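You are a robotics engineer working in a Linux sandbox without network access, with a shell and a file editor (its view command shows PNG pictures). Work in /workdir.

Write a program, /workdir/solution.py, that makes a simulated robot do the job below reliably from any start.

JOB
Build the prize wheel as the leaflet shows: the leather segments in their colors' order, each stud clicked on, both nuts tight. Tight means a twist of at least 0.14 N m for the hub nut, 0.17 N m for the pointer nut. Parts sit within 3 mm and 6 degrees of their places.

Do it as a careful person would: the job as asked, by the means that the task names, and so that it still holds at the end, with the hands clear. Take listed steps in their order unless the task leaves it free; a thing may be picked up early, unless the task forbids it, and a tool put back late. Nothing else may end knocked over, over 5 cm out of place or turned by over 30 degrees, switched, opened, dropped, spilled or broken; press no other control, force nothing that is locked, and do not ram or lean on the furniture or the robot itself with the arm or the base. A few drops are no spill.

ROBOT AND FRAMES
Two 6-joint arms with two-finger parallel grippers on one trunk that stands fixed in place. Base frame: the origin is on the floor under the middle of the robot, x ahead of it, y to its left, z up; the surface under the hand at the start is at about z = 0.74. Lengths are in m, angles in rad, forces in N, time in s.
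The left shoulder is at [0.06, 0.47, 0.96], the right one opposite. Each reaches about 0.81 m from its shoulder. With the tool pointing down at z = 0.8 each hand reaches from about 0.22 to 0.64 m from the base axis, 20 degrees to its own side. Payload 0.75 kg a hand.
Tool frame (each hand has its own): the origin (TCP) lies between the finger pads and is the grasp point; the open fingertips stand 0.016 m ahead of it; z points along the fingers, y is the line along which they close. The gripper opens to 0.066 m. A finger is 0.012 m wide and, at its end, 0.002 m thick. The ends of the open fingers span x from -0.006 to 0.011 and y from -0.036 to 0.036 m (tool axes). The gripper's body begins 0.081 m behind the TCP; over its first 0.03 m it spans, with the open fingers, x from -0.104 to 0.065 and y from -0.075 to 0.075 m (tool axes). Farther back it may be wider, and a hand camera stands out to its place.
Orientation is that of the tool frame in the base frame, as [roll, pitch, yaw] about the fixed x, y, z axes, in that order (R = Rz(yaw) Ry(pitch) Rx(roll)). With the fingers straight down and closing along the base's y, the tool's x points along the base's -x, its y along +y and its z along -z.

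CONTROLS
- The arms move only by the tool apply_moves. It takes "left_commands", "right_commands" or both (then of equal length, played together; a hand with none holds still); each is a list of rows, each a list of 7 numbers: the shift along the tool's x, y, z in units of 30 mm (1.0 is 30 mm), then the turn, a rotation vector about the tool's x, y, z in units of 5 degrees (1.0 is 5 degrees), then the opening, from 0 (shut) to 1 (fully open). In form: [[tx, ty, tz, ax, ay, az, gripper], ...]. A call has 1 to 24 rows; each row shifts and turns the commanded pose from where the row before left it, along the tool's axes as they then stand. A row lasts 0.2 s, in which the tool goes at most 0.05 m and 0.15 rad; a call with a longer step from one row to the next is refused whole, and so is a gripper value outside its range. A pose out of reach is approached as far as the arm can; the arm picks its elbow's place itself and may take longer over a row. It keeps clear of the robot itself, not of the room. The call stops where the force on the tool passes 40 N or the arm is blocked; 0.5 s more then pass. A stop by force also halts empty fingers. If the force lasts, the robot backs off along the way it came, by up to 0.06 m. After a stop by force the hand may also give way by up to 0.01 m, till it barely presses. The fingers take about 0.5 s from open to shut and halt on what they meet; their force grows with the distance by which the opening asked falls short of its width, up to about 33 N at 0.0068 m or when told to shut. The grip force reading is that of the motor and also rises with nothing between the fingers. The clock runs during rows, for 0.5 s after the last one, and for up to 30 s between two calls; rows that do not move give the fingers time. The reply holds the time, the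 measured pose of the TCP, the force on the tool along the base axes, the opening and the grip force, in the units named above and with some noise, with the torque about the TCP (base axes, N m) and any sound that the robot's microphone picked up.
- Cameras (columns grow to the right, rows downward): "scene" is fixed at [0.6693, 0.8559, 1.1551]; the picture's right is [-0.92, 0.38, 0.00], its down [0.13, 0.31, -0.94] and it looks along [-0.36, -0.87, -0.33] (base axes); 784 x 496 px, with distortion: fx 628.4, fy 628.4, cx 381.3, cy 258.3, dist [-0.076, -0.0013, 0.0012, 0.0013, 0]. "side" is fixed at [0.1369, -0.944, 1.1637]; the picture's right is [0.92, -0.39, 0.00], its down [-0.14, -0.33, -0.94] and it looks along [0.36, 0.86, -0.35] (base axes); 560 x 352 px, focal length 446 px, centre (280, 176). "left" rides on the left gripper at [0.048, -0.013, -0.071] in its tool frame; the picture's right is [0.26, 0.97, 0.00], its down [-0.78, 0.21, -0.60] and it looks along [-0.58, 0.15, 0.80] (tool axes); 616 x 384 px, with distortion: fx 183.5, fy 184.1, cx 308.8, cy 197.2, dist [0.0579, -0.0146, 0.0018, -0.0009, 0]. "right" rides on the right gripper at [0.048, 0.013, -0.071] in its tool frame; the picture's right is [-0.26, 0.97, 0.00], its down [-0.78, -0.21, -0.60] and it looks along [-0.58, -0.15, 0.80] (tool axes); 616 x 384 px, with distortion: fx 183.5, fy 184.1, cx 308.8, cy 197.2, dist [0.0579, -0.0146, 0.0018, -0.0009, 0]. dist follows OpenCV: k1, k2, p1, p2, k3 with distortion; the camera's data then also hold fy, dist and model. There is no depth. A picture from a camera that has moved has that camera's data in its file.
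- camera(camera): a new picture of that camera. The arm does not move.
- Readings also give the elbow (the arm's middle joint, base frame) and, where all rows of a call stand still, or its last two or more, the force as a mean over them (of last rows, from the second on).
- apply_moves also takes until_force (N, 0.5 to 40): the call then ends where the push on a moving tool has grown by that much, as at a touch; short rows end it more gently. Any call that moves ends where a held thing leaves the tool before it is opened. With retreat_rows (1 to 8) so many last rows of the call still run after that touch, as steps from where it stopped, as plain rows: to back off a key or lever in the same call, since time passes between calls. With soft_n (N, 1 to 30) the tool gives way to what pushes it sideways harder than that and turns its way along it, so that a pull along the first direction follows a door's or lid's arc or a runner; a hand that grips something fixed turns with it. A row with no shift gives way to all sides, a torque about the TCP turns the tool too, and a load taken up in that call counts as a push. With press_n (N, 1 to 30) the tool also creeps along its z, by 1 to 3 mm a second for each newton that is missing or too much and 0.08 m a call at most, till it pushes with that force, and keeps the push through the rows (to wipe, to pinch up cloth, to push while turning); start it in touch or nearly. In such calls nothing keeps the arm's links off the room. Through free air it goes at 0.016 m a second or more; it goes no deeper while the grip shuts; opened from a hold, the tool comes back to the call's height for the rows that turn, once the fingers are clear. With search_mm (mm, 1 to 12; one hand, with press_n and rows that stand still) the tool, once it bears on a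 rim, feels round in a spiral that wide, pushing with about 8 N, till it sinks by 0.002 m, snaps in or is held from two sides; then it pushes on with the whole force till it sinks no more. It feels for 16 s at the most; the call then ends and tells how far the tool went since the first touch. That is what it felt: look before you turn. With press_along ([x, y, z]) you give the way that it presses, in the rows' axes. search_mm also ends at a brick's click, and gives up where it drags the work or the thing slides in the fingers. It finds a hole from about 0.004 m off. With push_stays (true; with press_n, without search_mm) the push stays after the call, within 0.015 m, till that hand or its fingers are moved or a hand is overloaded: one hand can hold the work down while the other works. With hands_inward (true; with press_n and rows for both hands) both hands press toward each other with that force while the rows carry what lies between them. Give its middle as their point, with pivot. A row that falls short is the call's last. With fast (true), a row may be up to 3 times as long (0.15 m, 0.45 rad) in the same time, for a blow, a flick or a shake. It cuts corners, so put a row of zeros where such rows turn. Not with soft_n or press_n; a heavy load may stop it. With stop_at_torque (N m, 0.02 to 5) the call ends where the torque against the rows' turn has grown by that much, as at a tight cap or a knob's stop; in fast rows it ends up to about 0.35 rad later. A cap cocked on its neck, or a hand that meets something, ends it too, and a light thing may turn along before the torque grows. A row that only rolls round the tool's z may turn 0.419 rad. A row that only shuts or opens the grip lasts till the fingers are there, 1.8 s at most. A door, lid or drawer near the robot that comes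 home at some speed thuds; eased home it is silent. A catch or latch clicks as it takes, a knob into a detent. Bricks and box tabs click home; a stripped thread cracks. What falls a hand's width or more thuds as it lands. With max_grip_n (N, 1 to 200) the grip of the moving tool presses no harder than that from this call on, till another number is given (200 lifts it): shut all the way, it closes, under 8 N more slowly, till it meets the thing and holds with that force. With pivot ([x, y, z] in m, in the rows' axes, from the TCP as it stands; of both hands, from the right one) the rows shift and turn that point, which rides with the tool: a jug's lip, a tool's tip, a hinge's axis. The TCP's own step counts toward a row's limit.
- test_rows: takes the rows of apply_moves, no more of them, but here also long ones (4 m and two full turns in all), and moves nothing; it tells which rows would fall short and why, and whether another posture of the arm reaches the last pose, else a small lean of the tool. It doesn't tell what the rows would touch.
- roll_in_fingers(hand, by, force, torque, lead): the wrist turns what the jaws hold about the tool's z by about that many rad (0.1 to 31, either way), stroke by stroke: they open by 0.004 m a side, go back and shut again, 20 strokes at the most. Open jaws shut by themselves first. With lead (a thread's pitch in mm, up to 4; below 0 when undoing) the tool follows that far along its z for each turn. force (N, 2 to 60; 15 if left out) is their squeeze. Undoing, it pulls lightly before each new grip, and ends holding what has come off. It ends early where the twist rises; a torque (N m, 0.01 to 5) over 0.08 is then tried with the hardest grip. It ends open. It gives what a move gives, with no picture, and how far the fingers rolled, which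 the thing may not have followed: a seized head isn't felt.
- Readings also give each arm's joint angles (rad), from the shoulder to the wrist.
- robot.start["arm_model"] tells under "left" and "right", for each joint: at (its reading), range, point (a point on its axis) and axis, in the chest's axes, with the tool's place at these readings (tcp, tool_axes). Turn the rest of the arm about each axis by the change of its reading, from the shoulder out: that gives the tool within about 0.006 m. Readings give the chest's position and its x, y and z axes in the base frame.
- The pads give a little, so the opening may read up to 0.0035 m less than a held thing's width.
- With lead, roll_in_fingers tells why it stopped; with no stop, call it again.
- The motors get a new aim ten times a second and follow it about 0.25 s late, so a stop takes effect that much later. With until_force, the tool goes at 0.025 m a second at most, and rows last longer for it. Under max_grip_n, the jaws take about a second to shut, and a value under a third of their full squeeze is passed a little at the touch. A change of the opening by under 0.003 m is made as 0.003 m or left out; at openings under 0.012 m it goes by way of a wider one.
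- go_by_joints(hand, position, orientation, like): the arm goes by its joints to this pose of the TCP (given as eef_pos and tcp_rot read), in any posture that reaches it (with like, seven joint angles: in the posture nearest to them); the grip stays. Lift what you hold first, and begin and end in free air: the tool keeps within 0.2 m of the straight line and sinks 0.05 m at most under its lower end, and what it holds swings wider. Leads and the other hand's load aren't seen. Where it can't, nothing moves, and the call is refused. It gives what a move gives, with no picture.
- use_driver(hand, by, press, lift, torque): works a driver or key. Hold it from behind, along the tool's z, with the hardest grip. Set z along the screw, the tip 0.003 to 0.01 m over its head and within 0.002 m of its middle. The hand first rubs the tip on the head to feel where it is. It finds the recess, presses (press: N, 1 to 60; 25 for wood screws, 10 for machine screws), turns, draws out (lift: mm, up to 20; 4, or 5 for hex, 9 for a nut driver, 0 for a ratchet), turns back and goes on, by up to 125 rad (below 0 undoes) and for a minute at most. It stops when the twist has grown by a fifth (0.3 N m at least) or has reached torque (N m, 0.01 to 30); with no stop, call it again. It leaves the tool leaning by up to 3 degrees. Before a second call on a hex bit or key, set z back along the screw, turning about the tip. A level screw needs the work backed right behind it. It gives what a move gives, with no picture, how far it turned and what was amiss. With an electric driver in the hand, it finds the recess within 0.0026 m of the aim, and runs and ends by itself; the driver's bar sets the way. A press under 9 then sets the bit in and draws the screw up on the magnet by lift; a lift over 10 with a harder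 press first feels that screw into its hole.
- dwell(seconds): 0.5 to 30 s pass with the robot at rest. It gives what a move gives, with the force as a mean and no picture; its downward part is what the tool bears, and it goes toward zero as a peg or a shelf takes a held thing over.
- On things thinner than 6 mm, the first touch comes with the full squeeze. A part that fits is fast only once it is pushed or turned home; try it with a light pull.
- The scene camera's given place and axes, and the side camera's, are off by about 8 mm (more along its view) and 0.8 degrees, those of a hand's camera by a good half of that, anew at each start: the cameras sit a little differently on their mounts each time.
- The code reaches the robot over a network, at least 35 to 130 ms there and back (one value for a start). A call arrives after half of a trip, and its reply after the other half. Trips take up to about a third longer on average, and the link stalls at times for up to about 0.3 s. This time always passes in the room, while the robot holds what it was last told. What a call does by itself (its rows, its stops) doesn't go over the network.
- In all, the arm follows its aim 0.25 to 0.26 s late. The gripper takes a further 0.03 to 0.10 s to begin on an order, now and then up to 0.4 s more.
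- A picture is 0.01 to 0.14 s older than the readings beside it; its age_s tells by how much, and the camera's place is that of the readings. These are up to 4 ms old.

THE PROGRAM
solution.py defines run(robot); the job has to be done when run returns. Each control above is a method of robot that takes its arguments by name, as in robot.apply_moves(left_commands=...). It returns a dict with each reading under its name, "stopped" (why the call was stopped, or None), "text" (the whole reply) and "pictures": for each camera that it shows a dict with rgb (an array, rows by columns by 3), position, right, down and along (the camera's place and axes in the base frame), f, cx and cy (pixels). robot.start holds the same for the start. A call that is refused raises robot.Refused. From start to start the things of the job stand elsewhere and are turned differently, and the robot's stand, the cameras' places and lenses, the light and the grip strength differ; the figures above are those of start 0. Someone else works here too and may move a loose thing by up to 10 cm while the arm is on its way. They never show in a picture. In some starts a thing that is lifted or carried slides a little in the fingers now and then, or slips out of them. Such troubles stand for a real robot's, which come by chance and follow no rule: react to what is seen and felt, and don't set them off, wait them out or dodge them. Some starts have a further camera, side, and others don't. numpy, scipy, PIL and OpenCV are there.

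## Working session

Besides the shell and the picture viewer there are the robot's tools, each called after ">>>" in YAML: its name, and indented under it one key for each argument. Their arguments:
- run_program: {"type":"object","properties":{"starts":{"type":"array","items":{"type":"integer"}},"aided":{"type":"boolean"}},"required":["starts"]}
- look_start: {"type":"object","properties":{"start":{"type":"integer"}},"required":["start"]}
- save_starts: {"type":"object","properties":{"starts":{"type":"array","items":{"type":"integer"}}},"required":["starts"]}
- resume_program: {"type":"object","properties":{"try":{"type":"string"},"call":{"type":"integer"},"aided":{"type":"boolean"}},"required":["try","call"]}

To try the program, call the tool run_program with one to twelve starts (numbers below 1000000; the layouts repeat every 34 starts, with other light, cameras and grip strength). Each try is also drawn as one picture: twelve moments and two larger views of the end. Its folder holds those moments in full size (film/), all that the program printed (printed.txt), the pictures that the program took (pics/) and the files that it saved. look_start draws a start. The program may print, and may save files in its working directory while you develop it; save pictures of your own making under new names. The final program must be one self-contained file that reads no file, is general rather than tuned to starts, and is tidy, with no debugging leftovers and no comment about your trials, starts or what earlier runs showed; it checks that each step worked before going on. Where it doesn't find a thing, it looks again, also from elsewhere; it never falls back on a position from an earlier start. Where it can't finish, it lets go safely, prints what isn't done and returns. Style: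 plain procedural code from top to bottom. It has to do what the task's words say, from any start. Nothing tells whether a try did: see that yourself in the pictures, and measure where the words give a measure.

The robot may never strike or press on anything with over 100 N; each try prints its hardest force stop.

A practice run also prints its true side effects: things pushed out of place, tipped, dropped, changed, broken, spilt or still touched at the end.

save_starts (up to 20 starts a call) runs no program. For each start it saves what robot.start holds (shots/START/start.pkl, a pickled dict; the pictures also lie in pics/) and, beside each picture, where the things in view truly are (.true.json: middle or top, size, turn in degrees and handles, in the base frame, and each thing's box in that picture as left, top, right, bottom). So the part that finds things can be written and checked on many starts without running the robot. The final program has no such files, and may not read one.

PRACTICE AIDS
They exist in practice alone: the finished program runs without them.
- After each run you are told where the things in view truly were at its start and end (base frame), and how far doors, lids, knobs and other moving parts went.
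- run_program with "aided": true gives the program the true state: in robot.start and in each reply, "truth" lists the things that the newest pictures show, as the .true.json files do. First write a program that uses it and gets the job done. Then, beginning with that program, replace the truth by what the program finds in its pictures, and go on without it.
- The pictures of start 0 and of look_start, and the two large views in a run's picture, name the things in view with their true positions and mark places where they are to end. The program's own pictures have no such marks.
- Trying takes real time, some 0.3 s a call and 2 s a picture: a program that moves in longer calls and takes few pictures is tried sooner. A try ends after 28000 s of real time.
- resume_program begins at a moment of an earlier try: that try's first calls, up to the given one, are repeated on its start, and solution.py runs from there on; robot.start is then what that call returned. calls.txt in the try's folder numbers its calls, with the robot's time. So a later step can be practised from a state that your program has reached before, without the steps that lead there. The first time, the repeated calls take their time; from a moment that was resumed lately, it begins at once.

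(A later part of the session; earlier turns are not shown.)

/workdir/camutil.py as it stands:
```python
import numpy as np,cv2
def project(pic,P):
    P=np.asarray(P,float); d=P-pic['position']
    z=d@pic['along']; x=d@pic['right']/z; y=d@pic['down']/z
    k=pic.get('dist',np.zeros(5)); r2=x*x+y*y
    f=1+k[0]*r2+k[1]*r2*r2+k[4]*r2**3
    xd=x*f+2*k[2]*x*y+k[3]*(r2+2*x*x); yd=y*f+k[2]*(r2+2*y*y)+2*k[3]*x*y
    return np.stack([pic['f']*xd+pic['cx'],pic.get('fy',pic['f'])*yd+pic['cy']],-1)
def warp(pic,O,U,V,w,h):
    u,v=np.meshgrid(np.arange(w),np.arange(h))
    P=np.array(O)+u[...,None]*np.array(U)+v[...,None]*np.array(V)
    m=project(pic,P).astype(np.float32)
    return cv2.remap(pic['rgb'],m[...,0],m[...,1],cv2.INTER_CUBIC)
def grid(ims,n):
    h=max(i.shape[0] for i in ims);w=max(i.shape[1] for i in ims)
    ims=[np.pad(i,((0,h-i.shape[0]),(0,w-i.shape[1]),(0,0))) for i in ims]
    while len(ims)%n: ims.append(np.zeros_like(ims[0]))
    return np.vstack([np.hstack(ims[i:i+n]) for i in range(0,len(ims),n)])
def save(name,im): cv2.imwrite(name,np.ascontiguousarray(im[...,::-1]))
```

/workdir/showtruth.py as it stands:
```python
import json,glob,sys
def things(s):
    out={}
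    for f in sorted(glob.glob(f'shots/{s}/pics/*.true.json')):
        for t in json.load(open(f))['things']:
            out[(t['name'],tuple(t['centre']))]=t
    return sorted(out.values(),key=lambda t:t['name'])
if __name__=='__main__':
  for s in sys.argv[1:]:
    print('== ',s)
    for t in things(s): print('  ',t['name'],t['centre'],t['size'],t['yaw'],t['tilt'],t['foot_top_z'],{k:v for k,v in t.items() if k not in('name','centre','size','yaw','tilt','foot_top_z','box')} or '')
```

```bash
cd /workdir; cat runs/040_start378/printed.txt | head -60; echo ------; cat runs/040_start393/printed.txt | head -80; cat t11.py; cat dev.py
```

```text
Mishap: the cream is out of reach.
Mishap: the cream is out of reach.
Mishap: the cream is out of reach.
Mishap: the cream is out of reach.
Mishap: the cream is out of reach.
Mishap: the cream is out of reach.
Mishap: the cream is out of reach.
Stopped: the cream is out of reach. Not done: cream not mounted, red not mounted, green not mounted, black not mounted, yellow not mounted, cover not mounted, arrow not mounted, post not mounted, hub nut not mounted, pointer nut not mounted, stud 1 not mounted, stud 2 not mounted, stud 3 not mounted, stud 4 not mounted, stud 5 not mounted, stud 6 not mounted, red turned to the pointer.
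------
Mishap: the red cannot be gripped as planned.
Mishap: the fingers are held up beside the stud 6.
Mishap: the stud 6 does not find its pin.
Mishap: the stud 3 is not on its seat.
Mishap: the stud 3 is not where it was.
Mishap: the stud 3 is not where it was.
Mishap: the stud 3 is not where it was.
Mishap: the stud 3 is not where it was.
Mishap: the stud 3 is not where it was.
Mishap: the stud 3 is not where it was.
Stopped: the stud 3 is not where it was. Not done: cover not mounted, arrow not mounted, post not mounted, hub nut not mounted, pointer nut not mounted, stud 3 not mounted, stud 4 not fast, stud 5 not fast, stud 6 not fast, red turned to the pointer.
from dev import *
import dev, time
from showtruth import things
G=vars(dev)
def synth(s):
    begin_estimate(START0); begin_motion(Record(start=START0))
    put_thing('mat','mat',pose([0.477,-0.06,TABLE]),np.eye(6)*1e-8); n=0
    for t in things(s):
        w=t['name'].split();name=w[0] if 'segment' in w else w[-1]
        if name=='stud': n+=1;name='stud %d'%n
        if name not in PARTS: continue
        kind=PARTS[name][0];R=spin((t['yaw']+(90 if name=='plinth' else -90 if name=='arrow' else 0))*DEG*Z)
        if t['tilt']>30: R=R@spin(min(t['tilt'],180)*DEG*Y)
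        F=rested(SHAPES[kind],R,np.array(t['centre']))
        if 3<t['tilt']<=30: F[2,3]=MAT
        put_thing(name,kind,F,np.eye(6)*1e-8)
    world.things['mat'].local[:2,3]=world.things['plinth'].local[:2,3]+[0.029,0]
    for th in world.things.values():
        if th.kind!='mat': th.local=rested(th.shape,th.local[:3,:3],middle(th))
def real(path): 
    D.robot=None; load_state(path)
OUT=[]
def _log(*a):
    if a[0]=='PLAN':
        OUT.append('%s:%s'%(a[1][:3]+a[1][-1:]*(a[1][-1].isdigit()),'-' if not a[2] else '%s%d%s/%.1f'%(a[2][0][0],a[2][1],'@%d'%a[2][2] if a[2][2] else '',a[2][3])))
    elif a[0] in('RELAY','RIGHT','TROUBLE','DRAG','ASIDE','UTMOST'): OUT.append(' '.join(str(np.round(x,2)) if not isinstance(x,(str,Exception)) else str(x) for x in a))
def _take(thing,plan): plan.hand.held=thing
def _put(hand,target):
    t=hand.held;hand.held=None;l=lean(target)
    t.local=rested(t.shape,same_turn(np.eye(4),target)[:3,:3] if l<45*DEG else spin(90*DEG*Y),carry(target,t.shape.middle))
def _turn(goal,tol):
    d=world.things['disc']
    for _ in range(8):
        rest=wrap(goal-wheel_turn())
        if abs(rest)<tol: return
        step=rest/np.ceil(abs(rest)/(75*DEG));p=plan_dial(step)
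        if not p: step/=2;p=plan_dial(step)
        if not p: raise Trouble('dial')
        OUT.append('D'+p.hand.name[0]);d.local=turned(d.local,step)
def _stroke(t,p,push):
    m=p.tools[-1]@inverse(p.tools[0]);OUT.append('SLIDE %.0fmm %.0f'%(norm((m@t.local-t.local)[:3,3])*1e3,heading(m[:,0])/DEG));return p.tools[0],p.tools[-1]
def _drag(handle,p):
    _log('DRAG',p.hand.name,p.tilt,p.shift[:2]);P=world.things['plinth'];P.local=pose(p.shift)@P.local
def _mount(name):
    if name not in world.things:
        kind=PARTS[name][0];th=put_thing(name,kind,pose([0.42,0.3,MAT]),np.eye(6)*1e-8);L=world.hands['left'];th.local=free_places(th,L,L)[0].frame
    p=fetch(name);t=world.things[name];base=world.things[SEATS[t.kind][0]]
    seat=min(open_seats(name),key=lambda seat:norm((place(base)@seat-p.target)[:3,3]))
    t.parent=base;t.local=same_turn(seat,inverse(place(base))@p.target);t.mounted=True;p.hand.held=None
G.update(drag=_drag,log=_log,take=_take,put_down=_put,turn_wheel=_turn,stroke=_stroke,locate=lambda n:world.things[n])
def go(s):
    OUT.clear();t0=time.time();synth(int(s)) if s.isdigit() else real(s);T=world.things
    try:
        span(world.hands['left'],place(T['plinth'])[:3,3])>0.7 and move_plinth(T['plinth'],near_both_arms);OUT.append('span %.3f'%span(world.hands['left'],place(T['plinth'])[:3,3]))
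        for name in('bush','disc')+SEGMENTS+STUDS: _mount(name)
        move_plinth(T['disc'],under_right_arm);_mount('cover');_turn(-heading(T['red'].local[:3,3]),2*DEG)
        for name in('hub nut','post','arrow','pointer nut'): _mount(name)
    except Trouble as e: OUT.append('FAIL %s'%e)
    return '%s [%.0fs] '%(s,time.time()-t0)+' '.join(OUT)
if __name__=='__main__':
    from multiprocessing import Pool
    for r in Pool(2).imap(go,sys.argv[1:]): print(r,flush=True)
import os,glob,pickle,sys
os.environ['OMP_NUM_THREADS']='1';os.environ['OPENBLAS_NUM_THREADS']='1'
exec(compile(''.join(open(f).read() for f in sorted(glob.glob('/workdir/src/*.py'))+['/workdir/hooks.py']),'core','exec'))
cv2.setNumThreads(1)
from camutil import grid,save
np.set_printoptions(precision=3,suppress=True,linewidth=200)
START0=pickle.load(open('/workdir/shots/0/start.pkl','rb'))
def overlay(view,bodies,k=2,others=None,col=(0,255,0),im=None,gamma=1):
    if im is None: im=cv2.resize((255*(view.rgb.clip(0,255)/255)**gamma).astype(np.uint8),None,fx=k,fy=k,interpolation=cv2.INTER_CUBIC)
    for i,(shape,frame) in enumerate(bodies):
        p,_,_=visible_edges(view,shape,frame,bodies[:i]+bodies[i+1:] if others is None else others)
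        for u in project(view,carry(frame,p)):
            a=np.round((u+0.5)*k-0.5).astype(int)
            if 0<=a[1]<im.shape[0] and 0<=a[0]<im.shape[1]: im[a[1],a[0]]=col
    return im
def logview(l):
    h=world.hands[l['cam']];h.opening=l['r'][l['cam']+'_grip_width'];return make_view(h,l['pic'])
def truth_err(T,quiet=False):
    out=[]
    for t in T:
        w=t['name'].split();n=w[0] if 'segment' in w else w[-1]
        c=[x for k,x in world.things.items() if k.split()[0]==n]
        if not c: out.append(n+':MISSING');continue
        th=min(c,key=lambda x:norm(carry(place(x),x.shape.middle)-t['centre']));F=place(th);e=(carry(F,th.shape.middle)-t['centre'])*1e3
        out.append('%s(%.0f %.0f %.0f%s)'%(n,*e,' t%.0f/%d'%(lean(F)/DEG,t['tilt']) if t['tilt'] or lean(F)>2*DEG else ''))
    return ' '.join(out)
def scene(view,k=1,**kw):
    enter(view);b=blockers(view);return overlay(view,b,k,**kw)
RUNS25=[137,139,140,141,146,148,153,157,159,162,166,167]
def load25(s):
    D.robot=None
    views,low,close,studs,shift=load_state(f'/workdir/runs/025_start{s}/data.pkl')
    for v in views+low+[v for c in close for v in c[2]]: v.rgb=v.rgb.astype(np.float32)
    return views,low,close,studs,shift
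def crop_at(v,point,k=3,half=24,bodies=(),gamma=0.8):
    enter(v);C=inverse(place(v.hand.camera));u=project(v,carry(C,point)).round().astype(int)
    im=overlay(v,[(s,C@F) for s,F in bodies],k,others=blockers(v,[t for t in world.things.values() if t.kind=='stud']),gamma=gamma)
    im=np.pad(im,((half*k,half*k),(half*k,half*k),(0,0)))
    if not (0<=u[0]<616 and 0<=u[1]<384): return np.zeros((2*half*k,2*half*k,3),np.uint8)
    return im[u[1]*k:(u[1]+2*half)*k,u[0]*k:(u[0]+2*half)*k].copy()
```

```bash
cd /workdir; cat src/h_handling.py
```

```text
# ---------------------------------------------------------------- keeping track of the parts

def unsettle(thing, amount):
    """Allows for a thing having moved by some millimetres in the ways that are open to it."""
    if thing.parent in world.hands.values():
        loosen(thing, amount * np.array([MM, 0.1 * MM, MM, 0.003, 0.03, 0.003]), place(thing.parent) @ pose(PAD))
    elif thing.mounted:
        loosen(thing, amount * MM / PIN_CIRCLE * np.r_[0, 0, 0, 0, 0, thing.kind == 'disc'])
        unsettle(thing.parent, amount / 2)
    else:
        loosen(thing, amount * np.array([MM, MM, 0.05 * MM, 0.001, 0.001, 0.3 * MM / thing.shape.radius]),
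               pose(middle(thing)))


def check_for_slip(view, thing):
    """Takes a held thing to have slid in the fingers if it then fits the view clearly better."""
    covariance, score = world.covariance.copy(), thing.score
    unsettle(thing, 3)
    if not track(view, thing, score + 0.13):
        world.covariance, thing.score = covariance, score
    log('slip check', score, thing.score)


def look(hand, *things):
    """Takes a picture and fits things in it. Each thing's `seen` tells whether the picture bore it out."""
    view, things = snap(hand), list(dict.fromkeys(things))
    for thing in things:
        thing.seen = track(view, thing)
        if thing.seen is False and thing.kind != 'mat':
            unsettle(thing, 5)
            thing.seen = track(view, thing)
        elif thing.seen and thing is hand.held and thing.score < 0.8:
            check_for_slip(view, thing)
    log('look', *('%s%s%.0f' % (t.name[:4].strip() + t.name[5:6] * (t.kind == 'stud'), {True: '+', False: '-', None: '?'}[t.seen], t.score * 100) for t in things))
    signs = [thing.seen for thing in wheel() if thing in things]
    if False in signs and True not in signs:
        world.things['plinth'].sure = False
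        raise Trouble('the wheel is not where it was')
    return view


def check_colours(view):
    """Corrects the wheel's angle by whole sectors where the colours of its segments say so."""
    disc, to_camera = world.things.get('disc'), inverse(place(view.hand.camera))
    free, votes = open_pixels(view, blockers(view, world.things.values()), 5), np.zeros(6)
    for sectors, segment in itertools.product(range(6), mounted('segment')):
        frame = to_camera @ turned(place(disc), sectors * 60 * DEG) @ segment.local
        pixels = project(view, carry(frame, level(circle(13), 14)[None] * MM)).astype(np.float32)
        colours, shown = (cv2.remap(image, pixels, None, cv2.INTER_NEAREST) for image in (colour_map(view), free))
        votes[sectors] += np.mean(shown * (colours == list(COLOURS).index(segment.name)))
    log('colours', votes.round(1))
    if votes.max() > 2 * votes[0] + 0.5:
        disc.local = turned(disc.local, votes.argmax() * 60 * DEG)


def vantage(hand, point, distance, twist=0.0):
    """A free pose of the tool that points at a spot from about that far."""
    way = outward(hand, point)
    choices = itertools.product((0, 0.02, 0.04, 0.07, 0.1, 0.15, 0.2), range(0, 50, 8))
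    for extra, tilt in sorted(choices, key=lambda choice: choice[0] + choice[1] * MM):
        tool = pose(point, tool_axes(way + twist, tilt * DEG, way)) @ pose([0.02, 0, -distance - extra])
        if strain(hand, tool) < np.inf and room(tool, FULL_OPENING) > 0.012:
            return tool
    raise Trouble('there is no place to look from')


def views_of(point, distance, twists, *things):
    """Pictures of a point from several sides, in which the mat and some things are fitted."""
    hand = nearest_hand(point)
    hand.grip, views = 1.0, []
    for twist in twists:
        travel(hand, vantage(hand, point, distance, twist * DEG))
        views.append(look(hand, world.things['mat'], *things))
    return views


def examine(name, point):
    """Looks closely at whether and how a part lies at a point."""
    kind, floor = PARTS[name][0], floor_height(point)
    point, landmarks = np.r_[point[:2], floor + 8 * MM], wheel() if floor > MAT else []
    if kind in CIRCLES:
        return match_part(name, views_of(point, 0.035, (-110, 0, 110), *landmarks), point)
    views = views_of(point, 0.035 + SHAPES[kind].radius, (-60, 60), *landmarks)
    return find_part(name, views, max(floor, MAT), True, point)


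def spots_in(name, views, on_wheel=False):
    """Where views suggest that a part lies, beside the wheel or on it."""
    if PARTS[name][0] in CIRCLES:
        spots = round_spots(views, PARTS[name][0], [world.things.get(name)] + wheel() * on_wheel)
        return [point for point in spots if (floor_height(point) > MAT) == on_wheel][:2]
    floor = floor_height(carry(place(world.things['plinth']), 0.06 * X)) if on_wheel else MAT
    return [middle(world.things[name])] if find_part(name, views, floor, True) else []


def likely_places(name):
    """Yields places at which a part may lie, looking ever wider for it."""
    if name in world.things:
        last_seen = middle(world.things[name])
        yield last_seen
        yield from spots_in(name, views_of(np.r_[last_seen[:2], floor_height(last_seen)], 0.13, (-110, 0, 110)))
    if name != 'plinth':
        hub = carry(place(world.things['plinth']), [0.02, 0, 0.04])
        yield from spots_in(name, views_of(hub, 0.1, (-110, 0, 110), *wheel()), True)
    for twist in (-80, 0):
        views = survey(twist)
        yield from spots_in(name, views)
        for other in [thing for thing in world.things.values() if thing.name in PARTS and thing not in wheel()]:
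            if other.kind not in CIRCLES and not other.mounted:
                find_part(other.name, views, MAT, True)
        yield from spots_in(name, views)


def locate(name):
    """Makes sure of where and how a loose part lies."""
    if not (name in world.things and world.things[name].sure):
        if not any(examine(name, point) for point in likely_places(name)):
            raise Trouble(f'the {name} is not to be found')
        log('located', name, middle(world.things[name]), 'lean %.0f' % (lean(place(world.things[name])) / DEG), truth_near(world.things[name]))
    world.things[name].sure = True
    return world.things[name]


def locate_wheel():
    """Finds the plinth again, with all that is on it, near where it stood."""
    plinth, choices = world.things['plinth'], []
    before, doubt = plinth.local, np.r_[0.015, 0.015, 0.3 * MM, 0.003, 0.003, 0.25]
    view = views_of(carry(before, 0.04 * Z), 0.14, [0])[0]
    for x, y, yaw in itertools.product(np.arange(-0.1, 0.11, 0.025), np.arange(-0.1, 0.11, 0.025), (-0.35, 0, 0.35)):
        plinth.local = nudge(before, np.array([x, y, 0, 0, 0, yaw]))
        frame = inverse(place(view.hand.camera)) @ plinth.local
        fit = fit_shape(view, plinth.shape, frame, frame, np.diag(np.square(doubt + 0.002)), blockers(view, [plinth]),
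                        (12, 12, 9, 6, 4, 2))
        if fit and fit.count > 150:
            choices.append((fit.score, gap(before, place(view.hand.camera) @ fit.frame) * [1, 1, 0, 0, 0, 1]))
    score, step = max(choices, key=lambda choice: choice[0], default=(0, None))
    plinth.local = nudge(before, step) if score > 0.55 else before
    log('wheel found', score, step is not None and mmdeg(step))
    forget(plinth, doubt * [0.3, 0.3, 1, 1, 1, 0.2])
    for disc in mounted('disc'):
        unsettle(disc, 12)
    check_colours(look(view.hand, *wheel()))
    for thing in wheel():
        thing.sure = True


def lose(thing):
    """Notes that a part lies loose somewhere below where it was."""
    hang(thing, None)
    thing.local = rested(thing.shape, thing.local[:3, :3], middle(thing))
    thing.mounted = thing.sure = thing.fast = False


# ---------------------------------------------------------------- picking and placing

def ways_over(tool, height):
    """Poses short of another, from straight above it to drawn back along the fingers."""
    return [raised(backed(tool, share * height), (1 - share) * height) for share in np.linspace(0, 1, 5)]


def over(hand, tool, height):
    """A pose above another, drawn back along the fingers as far as the arm's reach demands."""
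    ways = ways_over(tool, height)
    return next((way for way in ways if reachable(hand, way, 0.1)), ways[-1])


def way_in(hand, tool, opening):
    """The pose from which the open fingers come to a grip most freely."""
    def merit(start):
        shift = (start - tool)[:3, 3]
        rooms = [min(room(pose(share * shift) @ tool, opening), 8 * MM) for share in (0.2, 0.35, 0.5, 1)]
        return sum(rooms) - 0.3 * norm(shift[:2])
    ways = ways_over(tool, 0.02)
    slanted = [pose(aside * MM * np.cross(tool[:3, 1], Z)) @ ways[0] for aside in (-9, -5, 5, 9)]
    return max([way for way in ways + slanted if reachable(hand, way, 0.1)] or ways[-1:], key=merit)


def same_turn(frame, like):
    """A round part's pose, turned about its axis to resemble another."""
    between = inverse(frame) @ like
    return turned(frame, np.arctan2(between[1, 0] - between[0, 1], between[0, 0] + between[1, 1]))


def grips(hand, thing):
    """Whether the shut fingers stand as far apart as a thing is wide."""
    return abs(hand.opening + 1.2 * MM - thing.shape.width) < 3.5 * MM


def grasp(thing, plan):
    """Shuts the fingers on a thing."""
    hand, first, opening = plan.hand, place(thing), approach_opening(thing)
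    hand.grip = opening / FULL_OPENING

    def goal():
        return (place(thing) if thing.shape.symmetry else same_turn(place(thing), first)) @ plan.grip

    def short_by():
        return (place(hand) - goal())[2, 3]

    world.failed_grips.append(goal())
    travel(hand, over(hand, goal(), 0.06))
    look(hand, thing, world.things['mat'])
    if thing.seen is False:
        thing.sure = False
        raise Trouble(f'the {thing.name} is not where it was')
    poise(hand, way_in(hand, goal(), opening), goal(), 3 * MM)
    look(hand, thing)
    if thing.seen is False or room(goal(), opening) < -1 * MM or not reachable(hand, goal(), 0.1):
        thing.sure = thing.seen
        log('plan fails', thing.seen, room(goal(), opening), joints_at(hand, goal()))
        raise Trouble(f'the {thing.name} cannot be gripped as planned')
    above = way_in(hand, goal(), opening)
    poise(hand, above, goal(), 0.7 * MM)
    creep(hand, (goal() - above)[:3, 3] + (above - place(hand))[2, 3] * Z)
    log('grasp', thing.name, mmdeg(gap(goal(), place(hand))), 'short %.1f' % (short_by() * 1e3), 'way', ((above - goal())[:3, 3] * 1e3).round())
    if short_by() > 3.5 * MM and upward_force(hand) < 14:
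        creep(hand, (1 * MM - short_by()) * Z)
        log('on', 'short %.1f' % (short_by() * 1e3), force(hand))
    if short_by() > 4 * MM:
        thing.sure = False
        relax(hand)
        glide(hand, above)
        raise Trouble(f'the fingers are held up beside the {thing.name}')
    set_grip(hand, 0)
    if not grips(hand, thing):
        log('opening', hand.opening)
        thing.sure = False
        raise Trouble(f'the fingers missed the {thing.name}')
    world.failed_grips.pop()


def centre_in_fingers(hand, thing):
    """Lets the filter learn that a gripped thing lies midway between the pads."""
    point = np.array(GRIPS[thing.kind][0]) * MM
    row = (adjoint(pose(-carry(thing.local, point)) @ thing.local) @ relative_sway(thing, hand))[1:2]
    correct(row / (0.4 * MM), -carry(thing.local, point)[1:2] / (0.4 * MM))


def take(thing, plan):
    """Grips a thing and lifts it."""
    hand = plan.hand
    grasp(thing, plan)
    hang(thing, hand)
    hand.held, thing.mounted = thing, False
    loosen(thing, np.r_[0.8 * MM, 3 * MM, 0.5 * MM, 0.02, 0.02, 0.04], place(hand) @ pose(PAD))
    centre_in_fingers(hand, thing)
    glide(hand, over(hand, place(hand), 0.03))
    look(hand, thing)
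    log('held', hand.opening, mmdeg(gap(inverse(plan.grip), thing.local)))
    check_hold(hand)


def check_hold(hand):
    if not grips(hand, hand.held):
        raise Trouble(f'the {hand.held.name} has slipped')


def open_and_back_off(hand, thing):
    relax(hand)
    set_grip(hand, release_opening(thing))
    glide(hand, over(hand, place(hand), 0.04))


def put_down(hand, target):
    """Leaves the held thing on the mat."""
    thing = hand.held

    def goal():
        frame = target if lean(target) > 5 * DEG or thing.shape.symmetry else same_turn(target, place(thing))
        return set_on_floor(thing, inverse(thing.local), frame @ inverse(thing.local))

    travel(hand, over(hand, set_on_floor(thing, inverse(thing.local), target @ inverse(thing.local)), 0.025))
    unsettle(thing, 1)
    look(hand, thing, world.things['mat'])
    check_hold(hand)
    glide(hand, raised(goal(), 3 * MM))
    glide(hand, goal(), force=-1.5 * Z)
    log('put down', mmdeg(gap(goal(), place(hand))))
    hang(thing, None)
    hand.held = None
    open_and_back_off(hand, thing)
    if lean(place(thing)) < 50 * DEG:
        upright = rested(thing.shape, same_turn(np.eye(4), place(thing))[:3, :3], middle(thing))
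        put_thing(thing.name, thing.kind, upright, np.diag(np.square([2 * MM, 2 * MM, 0.3 * MM, 0.003, 0.003, 0.05])))
        look(hand, thing)
    thing.sure = lean(target) < 5 * DEG and thing.seen


def stroke(thing, plan, push):
    """Moves a thing by pressing the fingertips on its top."""
    hand, before = plan.hand, place(thing)
    hand.grip = plan.opening / FULL_OPENING
    travel(hand, over(hand, plan.tools[0], 0.035))
    look(hand, thing)
    if thing.seen is False and not thing.mounted:
        thing.sure = False
        raise Trouble(f'the {thing.name} is not where it was')
    tools = [place(thing) @ inverse(before) @ tool for tool in plan.tools]
    glide(hand, raised(tools[0], 5 * MM))
    glide(hand, tools[0], force=-push * Z)
    start = place(hand)
    follow(hand, [joints_at(hand, tool) for tool in tools[1:] + tools[-1:]], force=-push * Z)
    log('stroke', mmdeg(gap(tools[0], start)), mmdeg(gap(tools[-1], place(hand))))
    end = place(hand)
    relax(hand)
    glide(hand, over(hand, place(hand), 0.04))
    return start, end


def wheel_turn():
    return heading(world.things['disc'].local[:3, 0])


def turn_wheel(goal, tolerance):
    """Dials the wheel to an angle on the plinth."""
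    disc = world.things['disc']
    for _ in range(8):
        rest = wrap(goal - wheel_turn())
        log('wheel', rest / DEG)
        if abs(rest) < tolerance:
            return
        step = rest / np.ceil(abs(rest) / (75 * DEG))
        plan = plan_dial(step) or plan_dial(step / 2)
        if plan is None:
            raise Trouble('the wheel is out of reach')
        tips = [carry(inverse(place(disc)) @ tool, FINGERTIP.mean(0)) for tool in stroke(disc, plan, 3.5)]
        disc.local = turned(disc.local, wrap(heading(tips[1]) - heading(tips[0])))
        unsettle(disc, 3 + 5 * abs(step))
        D.before = wheel_turn()
        check_colours(look(plan.hand, *wheel()))
        log('dial error', wrap(wheel_turn() - D.before) / DEG, truth_line(['disc']))
    raise Trouble('the wheel does not turn as it should')


def bring_nearer(thing):
    """Gets a part that no good grip suits into the open: it is slid if flat, or else taken at full stretch."""
    plan = plan_slide(thing) if thing.kind in ('segment', 'arrow') else None
    if plan:
        start, end = stroke(thing, plan, 5)
        thing.local, thing.sure = end @ inverse(start) @ thing.local, False
        return
    hand = nearest_hand(middle(thing))
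    plan = plan_move(thing, free_places(thing, hand, hand, footprint(thing)), 50, bounds=UTMOST_RANGE)
    if plan is None:
        thing.sure = False
        raise Trouble(f'the {thing.name} is out of reach')
    log('UTMOST', thing.name, plan.hand.name, plan.tilt, plan.cost, plan.target[:3, 3])
    take(thing, plan)
    put_down(plan.hand, plan.target)


def set_aside(thing, lane):
    """Moves a loose part out of a lane, if it can be gripped."""
    hand = nearest_hand(middle(locate(thing.name)))
    if lean(place(thing)) > 30 * DEG:
        plan = plan_righting(thing, lane)
    else:
        plan = plan_move(thing, free_places(thing, hand, hand, lane))
    if plan:
        log('ASIDE', thing.name, plan.hand.name, plan.cost, plan.target[:3, 3])
        take(thing, plan)
        put_down(plan.hand, plan.target)


def drag(handle, plan):
    """Slides the plinth over the mat by a handle on its spindle."""
    plinth, hand = world.things['plinth'], plan.hand
    log('DRAG', hand.name, plan.tilt, plan.shift)
    grasp(handle, plan)
    start, lag = place(hand), 0
    goal = pose(plan.shift) @ start
    for _ in range(4):
        path = np.array(line(hand, place(hand), goal, 0.008)) + lag
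        follow(hand, [*path, path[-1]], force=2.5 * plan.shift / norm(plan.shift) - 2 * Z)
        log('dragged', (place(hand) - start)[:3, 3], force(hand))
        lag += joints_at(hand, goal) - hand.joints
        if norm((goal - place(hand))[:2, 3]) < 6 * MM:
            break
    relax(hand)
    plinth.local = pose((carry(place(hand), PAD) - carry(start, PAD)) * [1, 1, 0]) @ plinth.local
    loosen(plinth, [3 * MM, 3 * MM, 0, 0, 0, 0.03 + 0.6 * norm(plan.shift)])
    unsettle(world.things['disc'], 5)
    open_and_back_off(hand, handle)
    travel(hand, vantage(hand, place(plinth)[:3, 3] + 0.06 * Z, 0.11, 0.0))
    check_colours(look(hand, world.things['mat'], *wheel()))
    log('plinth', place(plinth)[:3, 3], heading(place(plinth)[:3, 0]) / DEG, truth_line(['plinth', 'disc']))


def move_plinth(handle, rate):
    """Clears the plinth's way and slides it, for as long as that improves its place."""
    fixed = [thing for thing in world.things.values() if thing.name not in PARTS]
    for _ in range(5):
        plan = plan_drag(handle, rate, fixed)
        if plan is None:
            return
        for thing in plan.in_way:
            set_aside(thing, plan.lane)
            fixed.append(thing)
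        if not plan.in_way:
            drag(handle, plan)
```

```bash
cd /workdir; cat src/i_job.py src/j_run.py
```

```text
# ---------------------------------------------------------------- the steps of the leaflet

# For each kind of part: what it sits on, its seat there, and how high over the seat it meets the pin's tip and
# can last be held up by missing the pin (mm).
SEATS = {'bush': ('plinth', (0, 0, 19.6), 66, 60), 'disc': ('plinth', (0, 0, 35.8), 50, 44),
         'segment': ('disc', (66.3, 0, 7.8), 22.2, 22.2), 'stud': ('disc', (66.3, 0, 21.8), 8.2, 8.2),
         'cover': ('plinth', (0, 0, 60), 25.5, 9.7), 'hub nut': ('plinth', (0, 0, 78.4), 7.1, 7.1),
         'post': ('plinth', (125.4, 0, 19.6), 76.4, 67.7), 'arrow': ('plinth', (125.4, 0, 79.6), 16.4, 7.7),
         'pointer nut': ('plinth', (125.4, 0, 89.6), 6.4, 6.4)}
NUT_TWISTS = {'hub nut': 0.14, 'pointer nut': 0.17}
PITCH, WRIST_END = 1 * MM, 2.6


def open_seats(name):
    """The poses on its base that a part may take."""
    kind = PARTS[name][0]
    seat = pose(np.array(SEATS[kind][1]) * MM)
    ring = [turned(np.eye(4), -k * 60 * DEG) @ seat for k in range(6)]
    if kind == 'segment' and name != SEGMENTS[0]:
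        first = world.things[SEGMENTS[0]].local
        return [ring[(round(-heading(first[:3, 3]) / (60 * DEG)) + SEGMENTS.index(name)) % 6]]
    if kind in ('segment', 'stud'):
        return [seat for seat in ring if all(norm((seat - other.local)[:2, 3]) > 0.02 for other in mounted(kind))]
    return [turned(seat, np.pi if kind == 'arrow' else 0)]


def seat_options(name):
    """Where a part's seats are, or can be brought by turning the wheel."""
    base = world.things[SEATS[PARTS[name][0]][0]]
    options = [option(place(base) @ seat) for seat in open_seats(name)]
    for turn in np.arange(-180, 180, 15) * DEG if base.kind == 'disc' else ():
        options += [option(turned(place(base), turn) @ seat, 0.8 + 0.4 * abs(turn), turn) for seat in open_seats(name)
                    if 0 < abs(turn) < (61 if len(open_seats(name)) > 3 else 181) * DEG]
    return options


def fetch(name):
    """Gets a part into a hand with a grip that suits a seat: it is righted, slid or handed on as needed."""
    kind, handed_on, turns = PARTS[name][0], False, 0
    for _ in range(10):
        thing = locate(name)
        if lean(place(thing)) > 30 * DEG:
            plan = plan_righting(thing)
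            if plan is None:
                thing.sure = False
                raise Trouble(f'the {name} cannot be set upright')
            log('RIGHT', name, plan.hand.name, plan.cost, lean(plan.target) / DEG)
            take(thing, plan)
            put_down(plan.hand, plan.target)
            thing.sure = False
            continue
        options = seat_options(name)
        plan = plan_move(thing, options, 0 if kind in NUT_TWISTS else 60 if kind == 'disc' else 45)
        if plan and turns and plan.turn:
            plan = plan_move(thing, [choice for choice in options if not choice.turn]) or plan
        log('PLAN', name, plan and (plan.hand.name, plan.tilt, round(plan.turn / DEG), round(plan.cost, 2)))
        if plan is None or plan.cost > 4 and not handed_on and kind != 'disc':
            receiver = nearest_hand(place(world.things['plinth'])[:3, 3] if SEATS[kind][0] == 'disc'
                                    else options[0].frame[:3, 3])
            if span(receiver, middle(thing)) > EASY_SPAN + 0.01:
                relay = plan_move(thing, free_places(thing, receiver, nearest_hand(middle(thing))))
                gain = relay and span(receiver, middle(thing)) - span(receiver, relay.target[:3, 3]) > 0.015
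                if gain and (plan is None or span(receiver, options[0].frame[:3, 3]) < 0.6):
                    log('RELAY', name, relay.hand.name, relay.tilt, relay.cost, relay.target[:3, 3])
                    take(thing, relay)
                    put_down(relay.hand, relay.target)
                    handed_on = True
                    continue
        if plan is None:
            bring_nearer(thing)
        elif plan.turn:
            turn_wheel(wheel_turn() + plan.turn, 7 * DEG)
            turns += 1
        else:
            take(thing, plan)
            return plan
    raise Trouble(f'the {name} cannot be picked up')


def stir(hand, tool, radius, push, twist=0.0):
    """Rubs the held part round a level spiral while bearing down."""
    point, path = carry(tool, PAD), []
    for step, size in enumerate(np.r_[np.linspace(0.4, 1, 12), 0]):
        shift = size * radius * spin(step * 60 * DEG * Z)[:, 0]
        path.append(joints_at(hand, pose(point + shift, spin(size * twist * np.sin(step) * Z)) @ pose(-point) @ tool))
    follow(hand, path, force=-push * Z)


def wind(hand, axis, end, step=0.12, **options):
    """Turns the tool about an upright axis until its wrist stands at an angle, counted clockwise."""
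    start, angle = place(hand), end - hand.side * hand.joints[5]
    turns = np.linspace(0, angle, int(abs(angle) / step) + 2)[1:]
    return follow(hand, [joints_at(hand, pose(axis, spin(-turn * Z)) @ pose(-axis) @ start) for turn in turns],
                  **options)


def withstands_pull(hand):
    """Whether the held nut resists two light pulls. Play and a tipping plinth give less than a loose nut does."""
    heights = [place(hand)[2, 3]]
    for _ in range(2):
        follow(hand, [hand.joints] * 2, force=3 * Z)
        heights.append(place(hand)[2, 3])
        log('pull', (heights[-1] - heights[-2]) * 1e3, force(hand))
        if heights[-1] - heights[-2] < 1.2 * MM:
            return True
    return heights[-1] - heights[0] < 7 * MM and upward_force(hand) < -8


def catch_thread(hand, axis):
    """Gives the held nut its first turn. Tells whether that has put it on the thread."""
    wind(hand, axis, WRIST_END, force=-3 * Z)
    low = place(hand)
    if withstands_pull(hand):
        return True
    glide(hand, raised(low, 0.012))
    wind(hand, axis, -WRIST_END)
    return False


def next_aim(misses):
    """The likeliest place of a pin, given the places at which its part was held up."""
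    spots = np.dstack(np.meshgrid(*[np.arange(-14, 15) * 0.25 * MM] * 2)).reshape(-1, 2)
    odds = np.exp(-0.5 * np.square(norm(spots) / (1.3 * MM)))
    for miss in misses:
        odds *= 1 - 0.75 * np.exp(-0.5 * np.square(norm(spots - miss) / (0.7 * MM)))
    return spots[odds.argmax()]


def thread_on(hand, target):
    """Lowers the held part over its pin. Gives its seat on the base."""
    thing, clicks = hand.held, world.clicks
    base, (tip, entry) = world.things[SEATS[thing.kind][0]], np.array(SEATS[thing.kind][2:]) * MM
    seat = min(open_seats(thing.name), key=lambda seat: norm((place(base) @ seat - target)[:3, 3]))
    twist = 4 * DEG if thing.kind in ('post', 'arrow') else 0.0
    if thing.kind in NUT_TWISTS:
        target = turned(target, WRIST_END + hand.side * joints_at(hand, target @ inverse(thing.local))[5])

    def home():
        frame = same_turn(place(base) @ seat, target)
        if thing.shape.symmetry in (1, 4):
            turn = heading((inverse(place(base) @ seat) @ frame)[:3, 0])
            frame = turned(frame, -wrap(turn, 2 * np.pi / thing.shape.symmetry))
        return frame

    def goal(height, aside=(0, 0)):
        return pose([*aside, height]) @ home() @ inverse(thing.local)

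    def offset():
        return (place(thing) - home())[:3, 3]

    def inspect(doubt):
        unsettle(thing, doubt / 4)
        unsettle(base, doubt)
        look(hand, thing, *wheel())
        check_hold(hand)

    def aim(aside):
        for tolerance, doubt in ((2 * MM, 0.7), (0.5 * MM, 0.3), (0.5 * MM, 0)):
            if not reachable(hand, goal(0), 0.15) or lean(place(thing) @ inverse(home())) > 25 * DEG:
                raise Trouble(f'the {thing.name} has slid in the fingers')
            before = offset()
            poise(hand, goal(tip + 4.5 * MM, aside), goal(entry - 4.5 * MM, aside), tolerance)
            if doubt > 0.5 or doubt and norm(offset() - before) > 2.5 * MM:
                inspect(doubt)
            if norm(offset()[:2] - aside) < 0.5 * MM and lean(place(thing) @ inverse(home())) < 2 * DEG:
                return

    def enters():
        misses.append(offset()[:2])
        creep(hand, (entry - 4.5 * MM - offset()[2]) * Z)
        log('touch', off())
        if thing.kind in NUT_TWISTS:
            return catch_thread(hand, place(thing)[:3, 3])
        for radius in (1.5 * MM, 3 * MM) if base.kind == 'plinth' else ():
            if offset()[2] > entry - 2.5 * MM:
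                stir(hand, goal(entry - 2 * MM, misses[-1]), radius, 3, twist)
                log('stir', off(), force(hand))
        if offset()[2] < entry - 1.7 * MM:
            creep(hand, min(0, entry - 9 * MM - offset()[2]) * Z)
            log('bear', off())
        return offset()[2] < entry - min(6.5 * MM, 0.55 * entry)

    def goes_home():
        for push in (2, 4, 7):
            glide(hand, goal(0), 0.008, force=-push * Z)
            log('lower', off(), force(hand))
            if offset()[2] > 2 * MM:
                stir(hand, goal(max(0, offset()[2] - 0.005)), 1.5 * MM, push, twist / 2)
                log('stir', off(), force(hand))
            if offset()[2] < 2 * MM:
                break
        inspect(1.5)
        log('check', off())
        return world.clicks > clicks or norm(offset()) < 5 * MM and lean(place(thing) @ inverse(home())) < 9 * DEG

    off = lambda: np.r_[(place(thing) - home())[:3, 3] * 1e3, spin_vector((place(thing) @ inverse(home()))[:3, :3]) / DEG].round(1)
    travel(hand, over(hand, goal(tip), 0.03))
    inspect(1.5)
    misses = []
    while len(misses) < 12:
        aim(next_aim(misses))
        log('ready', off())
        if enters() and (thing.kind in NUT_TWISTS or goes_home()):
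            return seat
        glide(hand, raised(place(hand), tip + 6 * MM - offset()[2]), 0.006, learn=0)
    raise Trouble(f'the {thing.name} does not find its pin')


def twist_reading(hand):
    """The torque against a clockwise turn, with the wrist's friction in it."""
    return hand.reply[hand.name + '_wrist_torque'][2]


def on_nut(nut, yaw):
    return pads_at(carry(place(nut), np.array(GRIPS[nut.kind][0]) * MM), tool_axes(yaw), 0)


def regrip(hand, nut, wrist, squeeze):
    """Lets go of a nut on its thread, winds the wrist to an angle and grips anew. Gives the wrist's friction."""
    relax(hand)
    set_grip(hand, approach_opening(nut))
    wind(hand, place(nut)[:3, 3], wrist)
    friction = -twist_reading(hand)
    unsettle(world.things['plinth'], 0.7)
    look(hand, *wheel(), nut)
    goal = on_nut(nut, heading(-place(hand)[:3, 0]))
    poise(hand, goal, raised(goal, -5 * MM), 0.6 * MM)
    relax(hand)
    set_grip(hand, 0, squeeze)
    log('regrip', (nut.local[:3, 3] * 1e3).round(1), mmdeg(gap(goal, place(hand))), hand.opening, hand.reply[hand.name + '_grasp_force'], friction)
    if not grips(hand, nut):
        raise Trouble(f'the fingers missed the {nut.name}')
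    return friction


def tighten(hand, nut, friction):
    """Turns a seated nut on in small steps, but not so far that it rolls out of the pads. Gives the twist it took."""
    twists, wanted, start = [0.0], NUT_TWISTS[nut.name], hand.side * hand.joints[5]
    for step in range(1, 21):
        wind(hand, place(nut)[:3, 3], start + 0.03 * step, learn=0)
        twists.append(twist_reading(hand) - friction)
        smooth = np.convolve(twists, [0.5, 0.5], 'valid')
        loaded = np.maximum.accumulate(smooth) > 0.7 * wanted
        if smooth[-1] > 1.7 * wanted or loaded.sum() > 8 or step > 7 and smooth[-4:].max() < 0.5 * wanted:
            break
    log('tighten', np.round(twists, 2), hand.side * hand.joints[5] - start, hand.opening)
    return smooth.max()


def screw_down(hand, nut):
    """Runs a nut down its thread stroke by stroke with a light grip, and tightens it with the hardest."""
    seat, wanted, frictions, twists = open_seats(nut.name)[0], NUT_TWISTS[nut.name], [], []
    for _ in range(16):
        if twists:
            wrist = hand.side * hand.joints[5]
        else:
            frictions.append(regrip(hand, nut, -WRIST_END, 13))
            stopped = wind(hand, place(nut)[:3, 3], WRIST_END, learn=0, stop_at_torque=0.06)
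            turns, wrist = (hand.side * hand.joints[5] + WRIST_END) / (2 * np.pi), -0.8
            nut.local = raised(nut.local, -min(turns * PITCH, (nut.local - seat)[2, 3]))
            loosen(nut, [0, 0, 0.4 * MM, 0, 0, 0])
            log('stroke', stopped, '%.2f' % turns, nut.local[2, 3], twist_reading(hand), force(hand), hand.opening)
            if not stopped and (nut.local - seat)[2, 3] > 0.2 * MM:
                continue
        regrip(hand, nut, min(wrist, 1.5), 200)
        twist = tighten(hand, nut, np.median(frictions))
        if twists or twist > 0.7 * wanted:
            twists.append(twist)
        if twist > 1.7 * wanted or len(twists) > 2 and max(twists) > 1.2 * wanted:
            nut.fast = True
            return
        if len(twists) > 4:
            twists = []
    raise Trouble(f'the {nut.name} does not get tight')


def click_on(stud):
    """Presses a stud home with the fingertips, ever harder till it is heard to click."""
    for _ in range(3):
        plan = plan_press(stud)
        if plan is None or not plan.turn:
            break
        turn_wheel(wheel_turn() + plan.turn, 10 * DEG)
    if plan is None or plan.turn:
        raise Trouble(f'the {stud.name} is out of reach')
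    log('PRESS', stud.name, plan.hand.name, plan.turn / DEG, plan.cost)
    hand, before, clicks = plan.hand, place(stud), world.clicks
    hand.grip = PRESS_OPENING / FULL_OPENING
    travel(hand, over(hand, plan.frame, 0.03))
    unsettle(world.things['disc'], 1)
    look(hand, *wheel(), stud)
    tool = pose((place(stud) - before)[:3, 3]) @ plan.frame
    poise(hand, raised(tool, 5 * MM), tool, 0.7 * MM)
    for push in (3, 12, 17, 22, 27):
        follow(hand, [joints_at(hand, tool)] * 2, force=-push * Z)
        log('push', push, mmdeg(gap(tool, place(hand))), force(hand))
        amiss = not -3.5 * MM < (place(hand) - tool)[2, 3] < 7 * MM
        if amiss or world.clicks > clicks:
            break
    follow(hand, [hand.joints], force=-2 * Z)
    glide(hand, over(hand, place(hand), 0.03))
    stud.fast = world.clicks > clicks
    if not stud.fast and amiss:
        check_seated(stud)
    if not stud.fast:
        raise Trouble(f'the {stud.name} was not heard to click')


def shows_on_seat(hand, thing):
    """Tells whether a picture shows a part where it was put."""
    seat = thing.local
    forget(thing, [1 * MM, 1 * MM, 2 * MM, 0.02, 0.02, 0.05])
    unsettle(world.things['disc'], 3 * world.things['disc'].mounted)
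    look(hand, *wheel(), thing)
    log('LEFT', thing.name, mmdeg(gap(same_turn(seat, thing.local), thing.local)), truth_near(thing))
    thing.local = same_turn(seat, thing.local)
    forget(thing, [0.3 * MM, 0.3 * MM, 0.3 * MM, 0.003, 0.003, 0.02])
    return thing.seen


def check_seated(thing):
    """Looks from several sides whether a part is on its seat, and takes it for loose if it is not."""
    hand = nearest_hand(middle(thing))
    hand.grip = 1.0
    for twist in (-70, 0, 70):
        travel(hand, vantage(hand, middle(thing), 0.04 + thing.shape.radius, twist * DEG))
        if shows_on_seat(hand, thing):
            return
    lose(thing)
    raise Trouble(f'the {thing.name} is not on its seat')


def leave_on(hand, seat):
    """Notes that the held part is now on a seat, or a nut on its thread above one."""
    thing = hand.held
    hang(thing, world.things[SEATS[thing.kind][0]])
    height = min((thing.local - seat)[2, 3], SEATS[thing.kind][2] * MM) if thing.kind in NUT_TWISTS else 0.0
    thing.local = raised(same_turn(seat, thing.local), height)
    forget(thing, [0.3 * MM, 0.3 * MM, 1 * MM, 0.003, 0.003, 0.02])
    hand.held, thing.mounted = None, True


def put_on(name):
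    """Fetches a part and brings it onto its seat, or a nut onto its thread."""
    plan = fetch(name)
    mark(name + '_held')
    hand, thing, clicks = plan.hand, plan.hand.held, world.clicks
    leave_on(hand, thread_on(hand, plan.target))
    thing.fast = world.clicks > clicks
    return hand, thing


def mount(name):
    if name not in world.things or not world.things[name].mounted:
        hand, thing = put_on(name)
        open_and_back_off(hand, thing)
        if not shows_on_seat(hand, thing):
            check_seated(thing)


def fasten_stud(name):
    mount(name)
    if not world.things[name].fast:
        click_on(world.things[name])


def fasten_nut(name):
    nut = world.things.get(name)
    if nut and nut.mounted:
        check_seated(nut)
        hand = nearest_hand(middle(nut))
        hand.grip = approach_opening(nut) / FULL_OPENING
        travel(hand, on_nut(nut, outward(hand, middle(nut))))
    else:
        hand, nut = put_on(name)
    mark(name + '_on')
    screw_down(hand, nut)
    open_and_back_off(hand, nut)


def red_to_pointer():
    turn_wheel(-heading(world.things['red'].local[:3, 3]), 1.8 * DEG)


def near_both_arms(spindle, _):
    left, right = (span(hand, spindle) for hand in world.hands.values())
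    return ((left - 0.7).clip(0) * 4 + (left - 0.66).clip(0) + (right - 0.62).clip(0)) / 0.02


def under_right_arm(spindle, pin):
    right = world.hands['right']
    handover = np.array([0.35, 0, MAT])
    return ((span(right, spindle) - EASY_SPAN + 0.01).clip(0) + (span(right, pin) - EASY_SPAN + 0.005).clip(0)
            + (0.15 - norm(spindle - handover)).clip(0) / 2 + (0.08 - norm(pin - handover)).clip(0) / 2) / 0.01


# ---------------------------------------------------------------- the whole job

def seat_under(thing):
    """The seat over whose pin a held part hangs, or None. A nut may have stayed on its thread from further off."""
    base, near = place(world.things[SEATS[thing.kind][0]]), 0.025 if thing.kind in NUT_TWISTS else 5 * MM
    return next((seat for seat in open_seats(thing.name) if norm((base @ seat - place(thing))[:2, 3]) < near), None)


def lay_aside(hand):
    """Puts the held part down on the mat as it hangs, if there is a place for it."""
    thing = hand.held
    glide(hand, over(hand, place(hand), 0.07), 0.01)
    tools = [option(turned(end.frame, k * 30 * DEG) @ inverse(thing.local), end.cost)
             for end in free_places(thing, hand, hand) for k in range(12)]
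    end = cheapest(hand, tools, release_opening(thing), thing, np.inf)
    if end:
        put_down(hand, end.frame @ thing.local)
        thing.sure = False


def free_hands():
    """Lays down what a hand still holds after a mishap, and opens the fingers."""
    for hand in world.hands.values():
        thing = hand.held
        if thing:
            relax(hand)
            seat = seat_under(thing)
            if grips(hand, thing) and not (seat is not None and thing.kind in NUT_TWISTS and withstands_pull(hand)):
                lay_aside(hand)
            elif seat is not None:
                leave_on(hand, seat)
                open_and_back_off(hand, thing)
                check_seated(thing)
        if hand.held:
            hand.held = None
            lose(thing)
        if hand.grip == 0:
            relax(hand)
            set_grip(hand, hand.opening + 0.01)


def persist(step, *arguments):
    """Carries out a step, and takes it up anew after a mishap."""
    mishap = None
    for _ in range(7):
        try:
            if mishap:
                free_hands()
            if not all(thing.sure for thing in wheel()):
                locate_wheel()
            return step(*arguments)
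        except (Trouble, ValueError) as trouble:
            log('TROUBLE', trouble, traceback.format_exc() * isinstance(trouble, ValueError))
            print(f'Mishap: {trouble}.')
            mishap = trouble
    raise mishap


def take_stock():
    """Surveys the table. A part that shows nowhere yet is looked for again when its turn comes."""
    try:
        study(survey())
    except Trouble:
        study(survey(-80))
    log('missing', [n for n in PARTS if n not in world.things], [h.mat_tone for h in world.hands.values()])
    persist(locate, 'plinth')
    persist(locate, 'disc')
    for name in PARTS:
        if name not in world.things:
            with contextlib.suppress(Trouble):
                locate(name)


def inspect_wheel():
    """Looks at the finished wheel from several sides. Gives the names of the parts that no picture bears out."""
    parts, hand = [world.things[name] for name in PARTS if name != 'bush'], nearest_hand(middle(world.things['disc']))
    unseen, hand.grip = {part.name for part in parts}, 1.0
    for point, twist in itertools.product((0.06, -0.04), (0, -100, 100)):
        if unseen:
            travel(hand, vantage(hand, carry(place(world.things['plinth']), [point, 0, 0.07]), 0.07, twist * DEG))
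            unsettle(world.things['disc'], 2)
            check_colours(look(hand, *wheel(), *parts))
            unseen -= {part.name for part in parts if part.seen}
    return sorted(unseen)


def build():
    take_stock()
    mark('survey')
    plinth, disc = world.things['plinth'], world.things['disc']
    if span(world.hands['left'], place(plinth)[:3, 3]) > 0.7:
        persist(move_plinth, plinth, near_both_arms)
    for name in ('bush', 'disc', *SEGMENTS, *STUDS):
        persist(mount, name)
        mark(name)
    persist(move_plinth, disc, under_right_arm)
    mark('dragged')
    for name in STUDS:
        persist(fasten_stud, name)
    mark('clicked')
    persist(mount, 'cover')
    persist(red_to_pointer)
    mark('aligned')
    persist(fasten_nut, 'hub nut')
    mark('hub nut')
    persist(mount, 'post')
    persist(mount, 'arrow')
    mark('arrow')
    persist(fasten_nut, 'pointer nut')
    mark('pointer nut')
    unseen = persist(inspect_wheel)
    persist(red_to_pointer)
    print('The wheel is built.' if not unseen else 'The wheel is built, but these were not seen: ' + ', '.join(unseen))


def undone():
    """What is left to do, as far as the program knows."""
    for name, (kind, _) in PARTS.items():
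        thing = world.things.get(name)
        if kind != 'plinth' and not (thing and thing.mounted):
            yield f'{name} not mounted'
        elif (kind == 'stud' or kind in NUT_TWISTS) and not thing.fast:
            yield f'{name} not fast'


def clear_hands():
    free_hands()
    for hand in world.hands.values():
        park(hand)


def run(robot):
    begin_estimate(robot.start)
    begin_motion(robot)
    try:
        build()
    except Exception as trouble:
        log(traceback.format_exc())
        print(f'Stopped: {trouble}. Not done: {", ".join([*undone(), "red turned to the pointer"])}.')
    for _ in range(3):
        try:
            return clear_hands()
        except (Trouble, robot.Refused) as trouble:
            print(f'While clearing the hands: {trouble}.')
```

>>> save_starts:
  starts: [378,393]

```text
shots/378: start.pkl, pics/000_scene.true.json, pics/000_right.true.json, pics/000_left.true.json, pics/000_side.true.json
shots/393: start.pkl, pics/000_scene.true.json, pics/000_right.true.json, pics/000_left.true.json, pics/000_side.true.json
```

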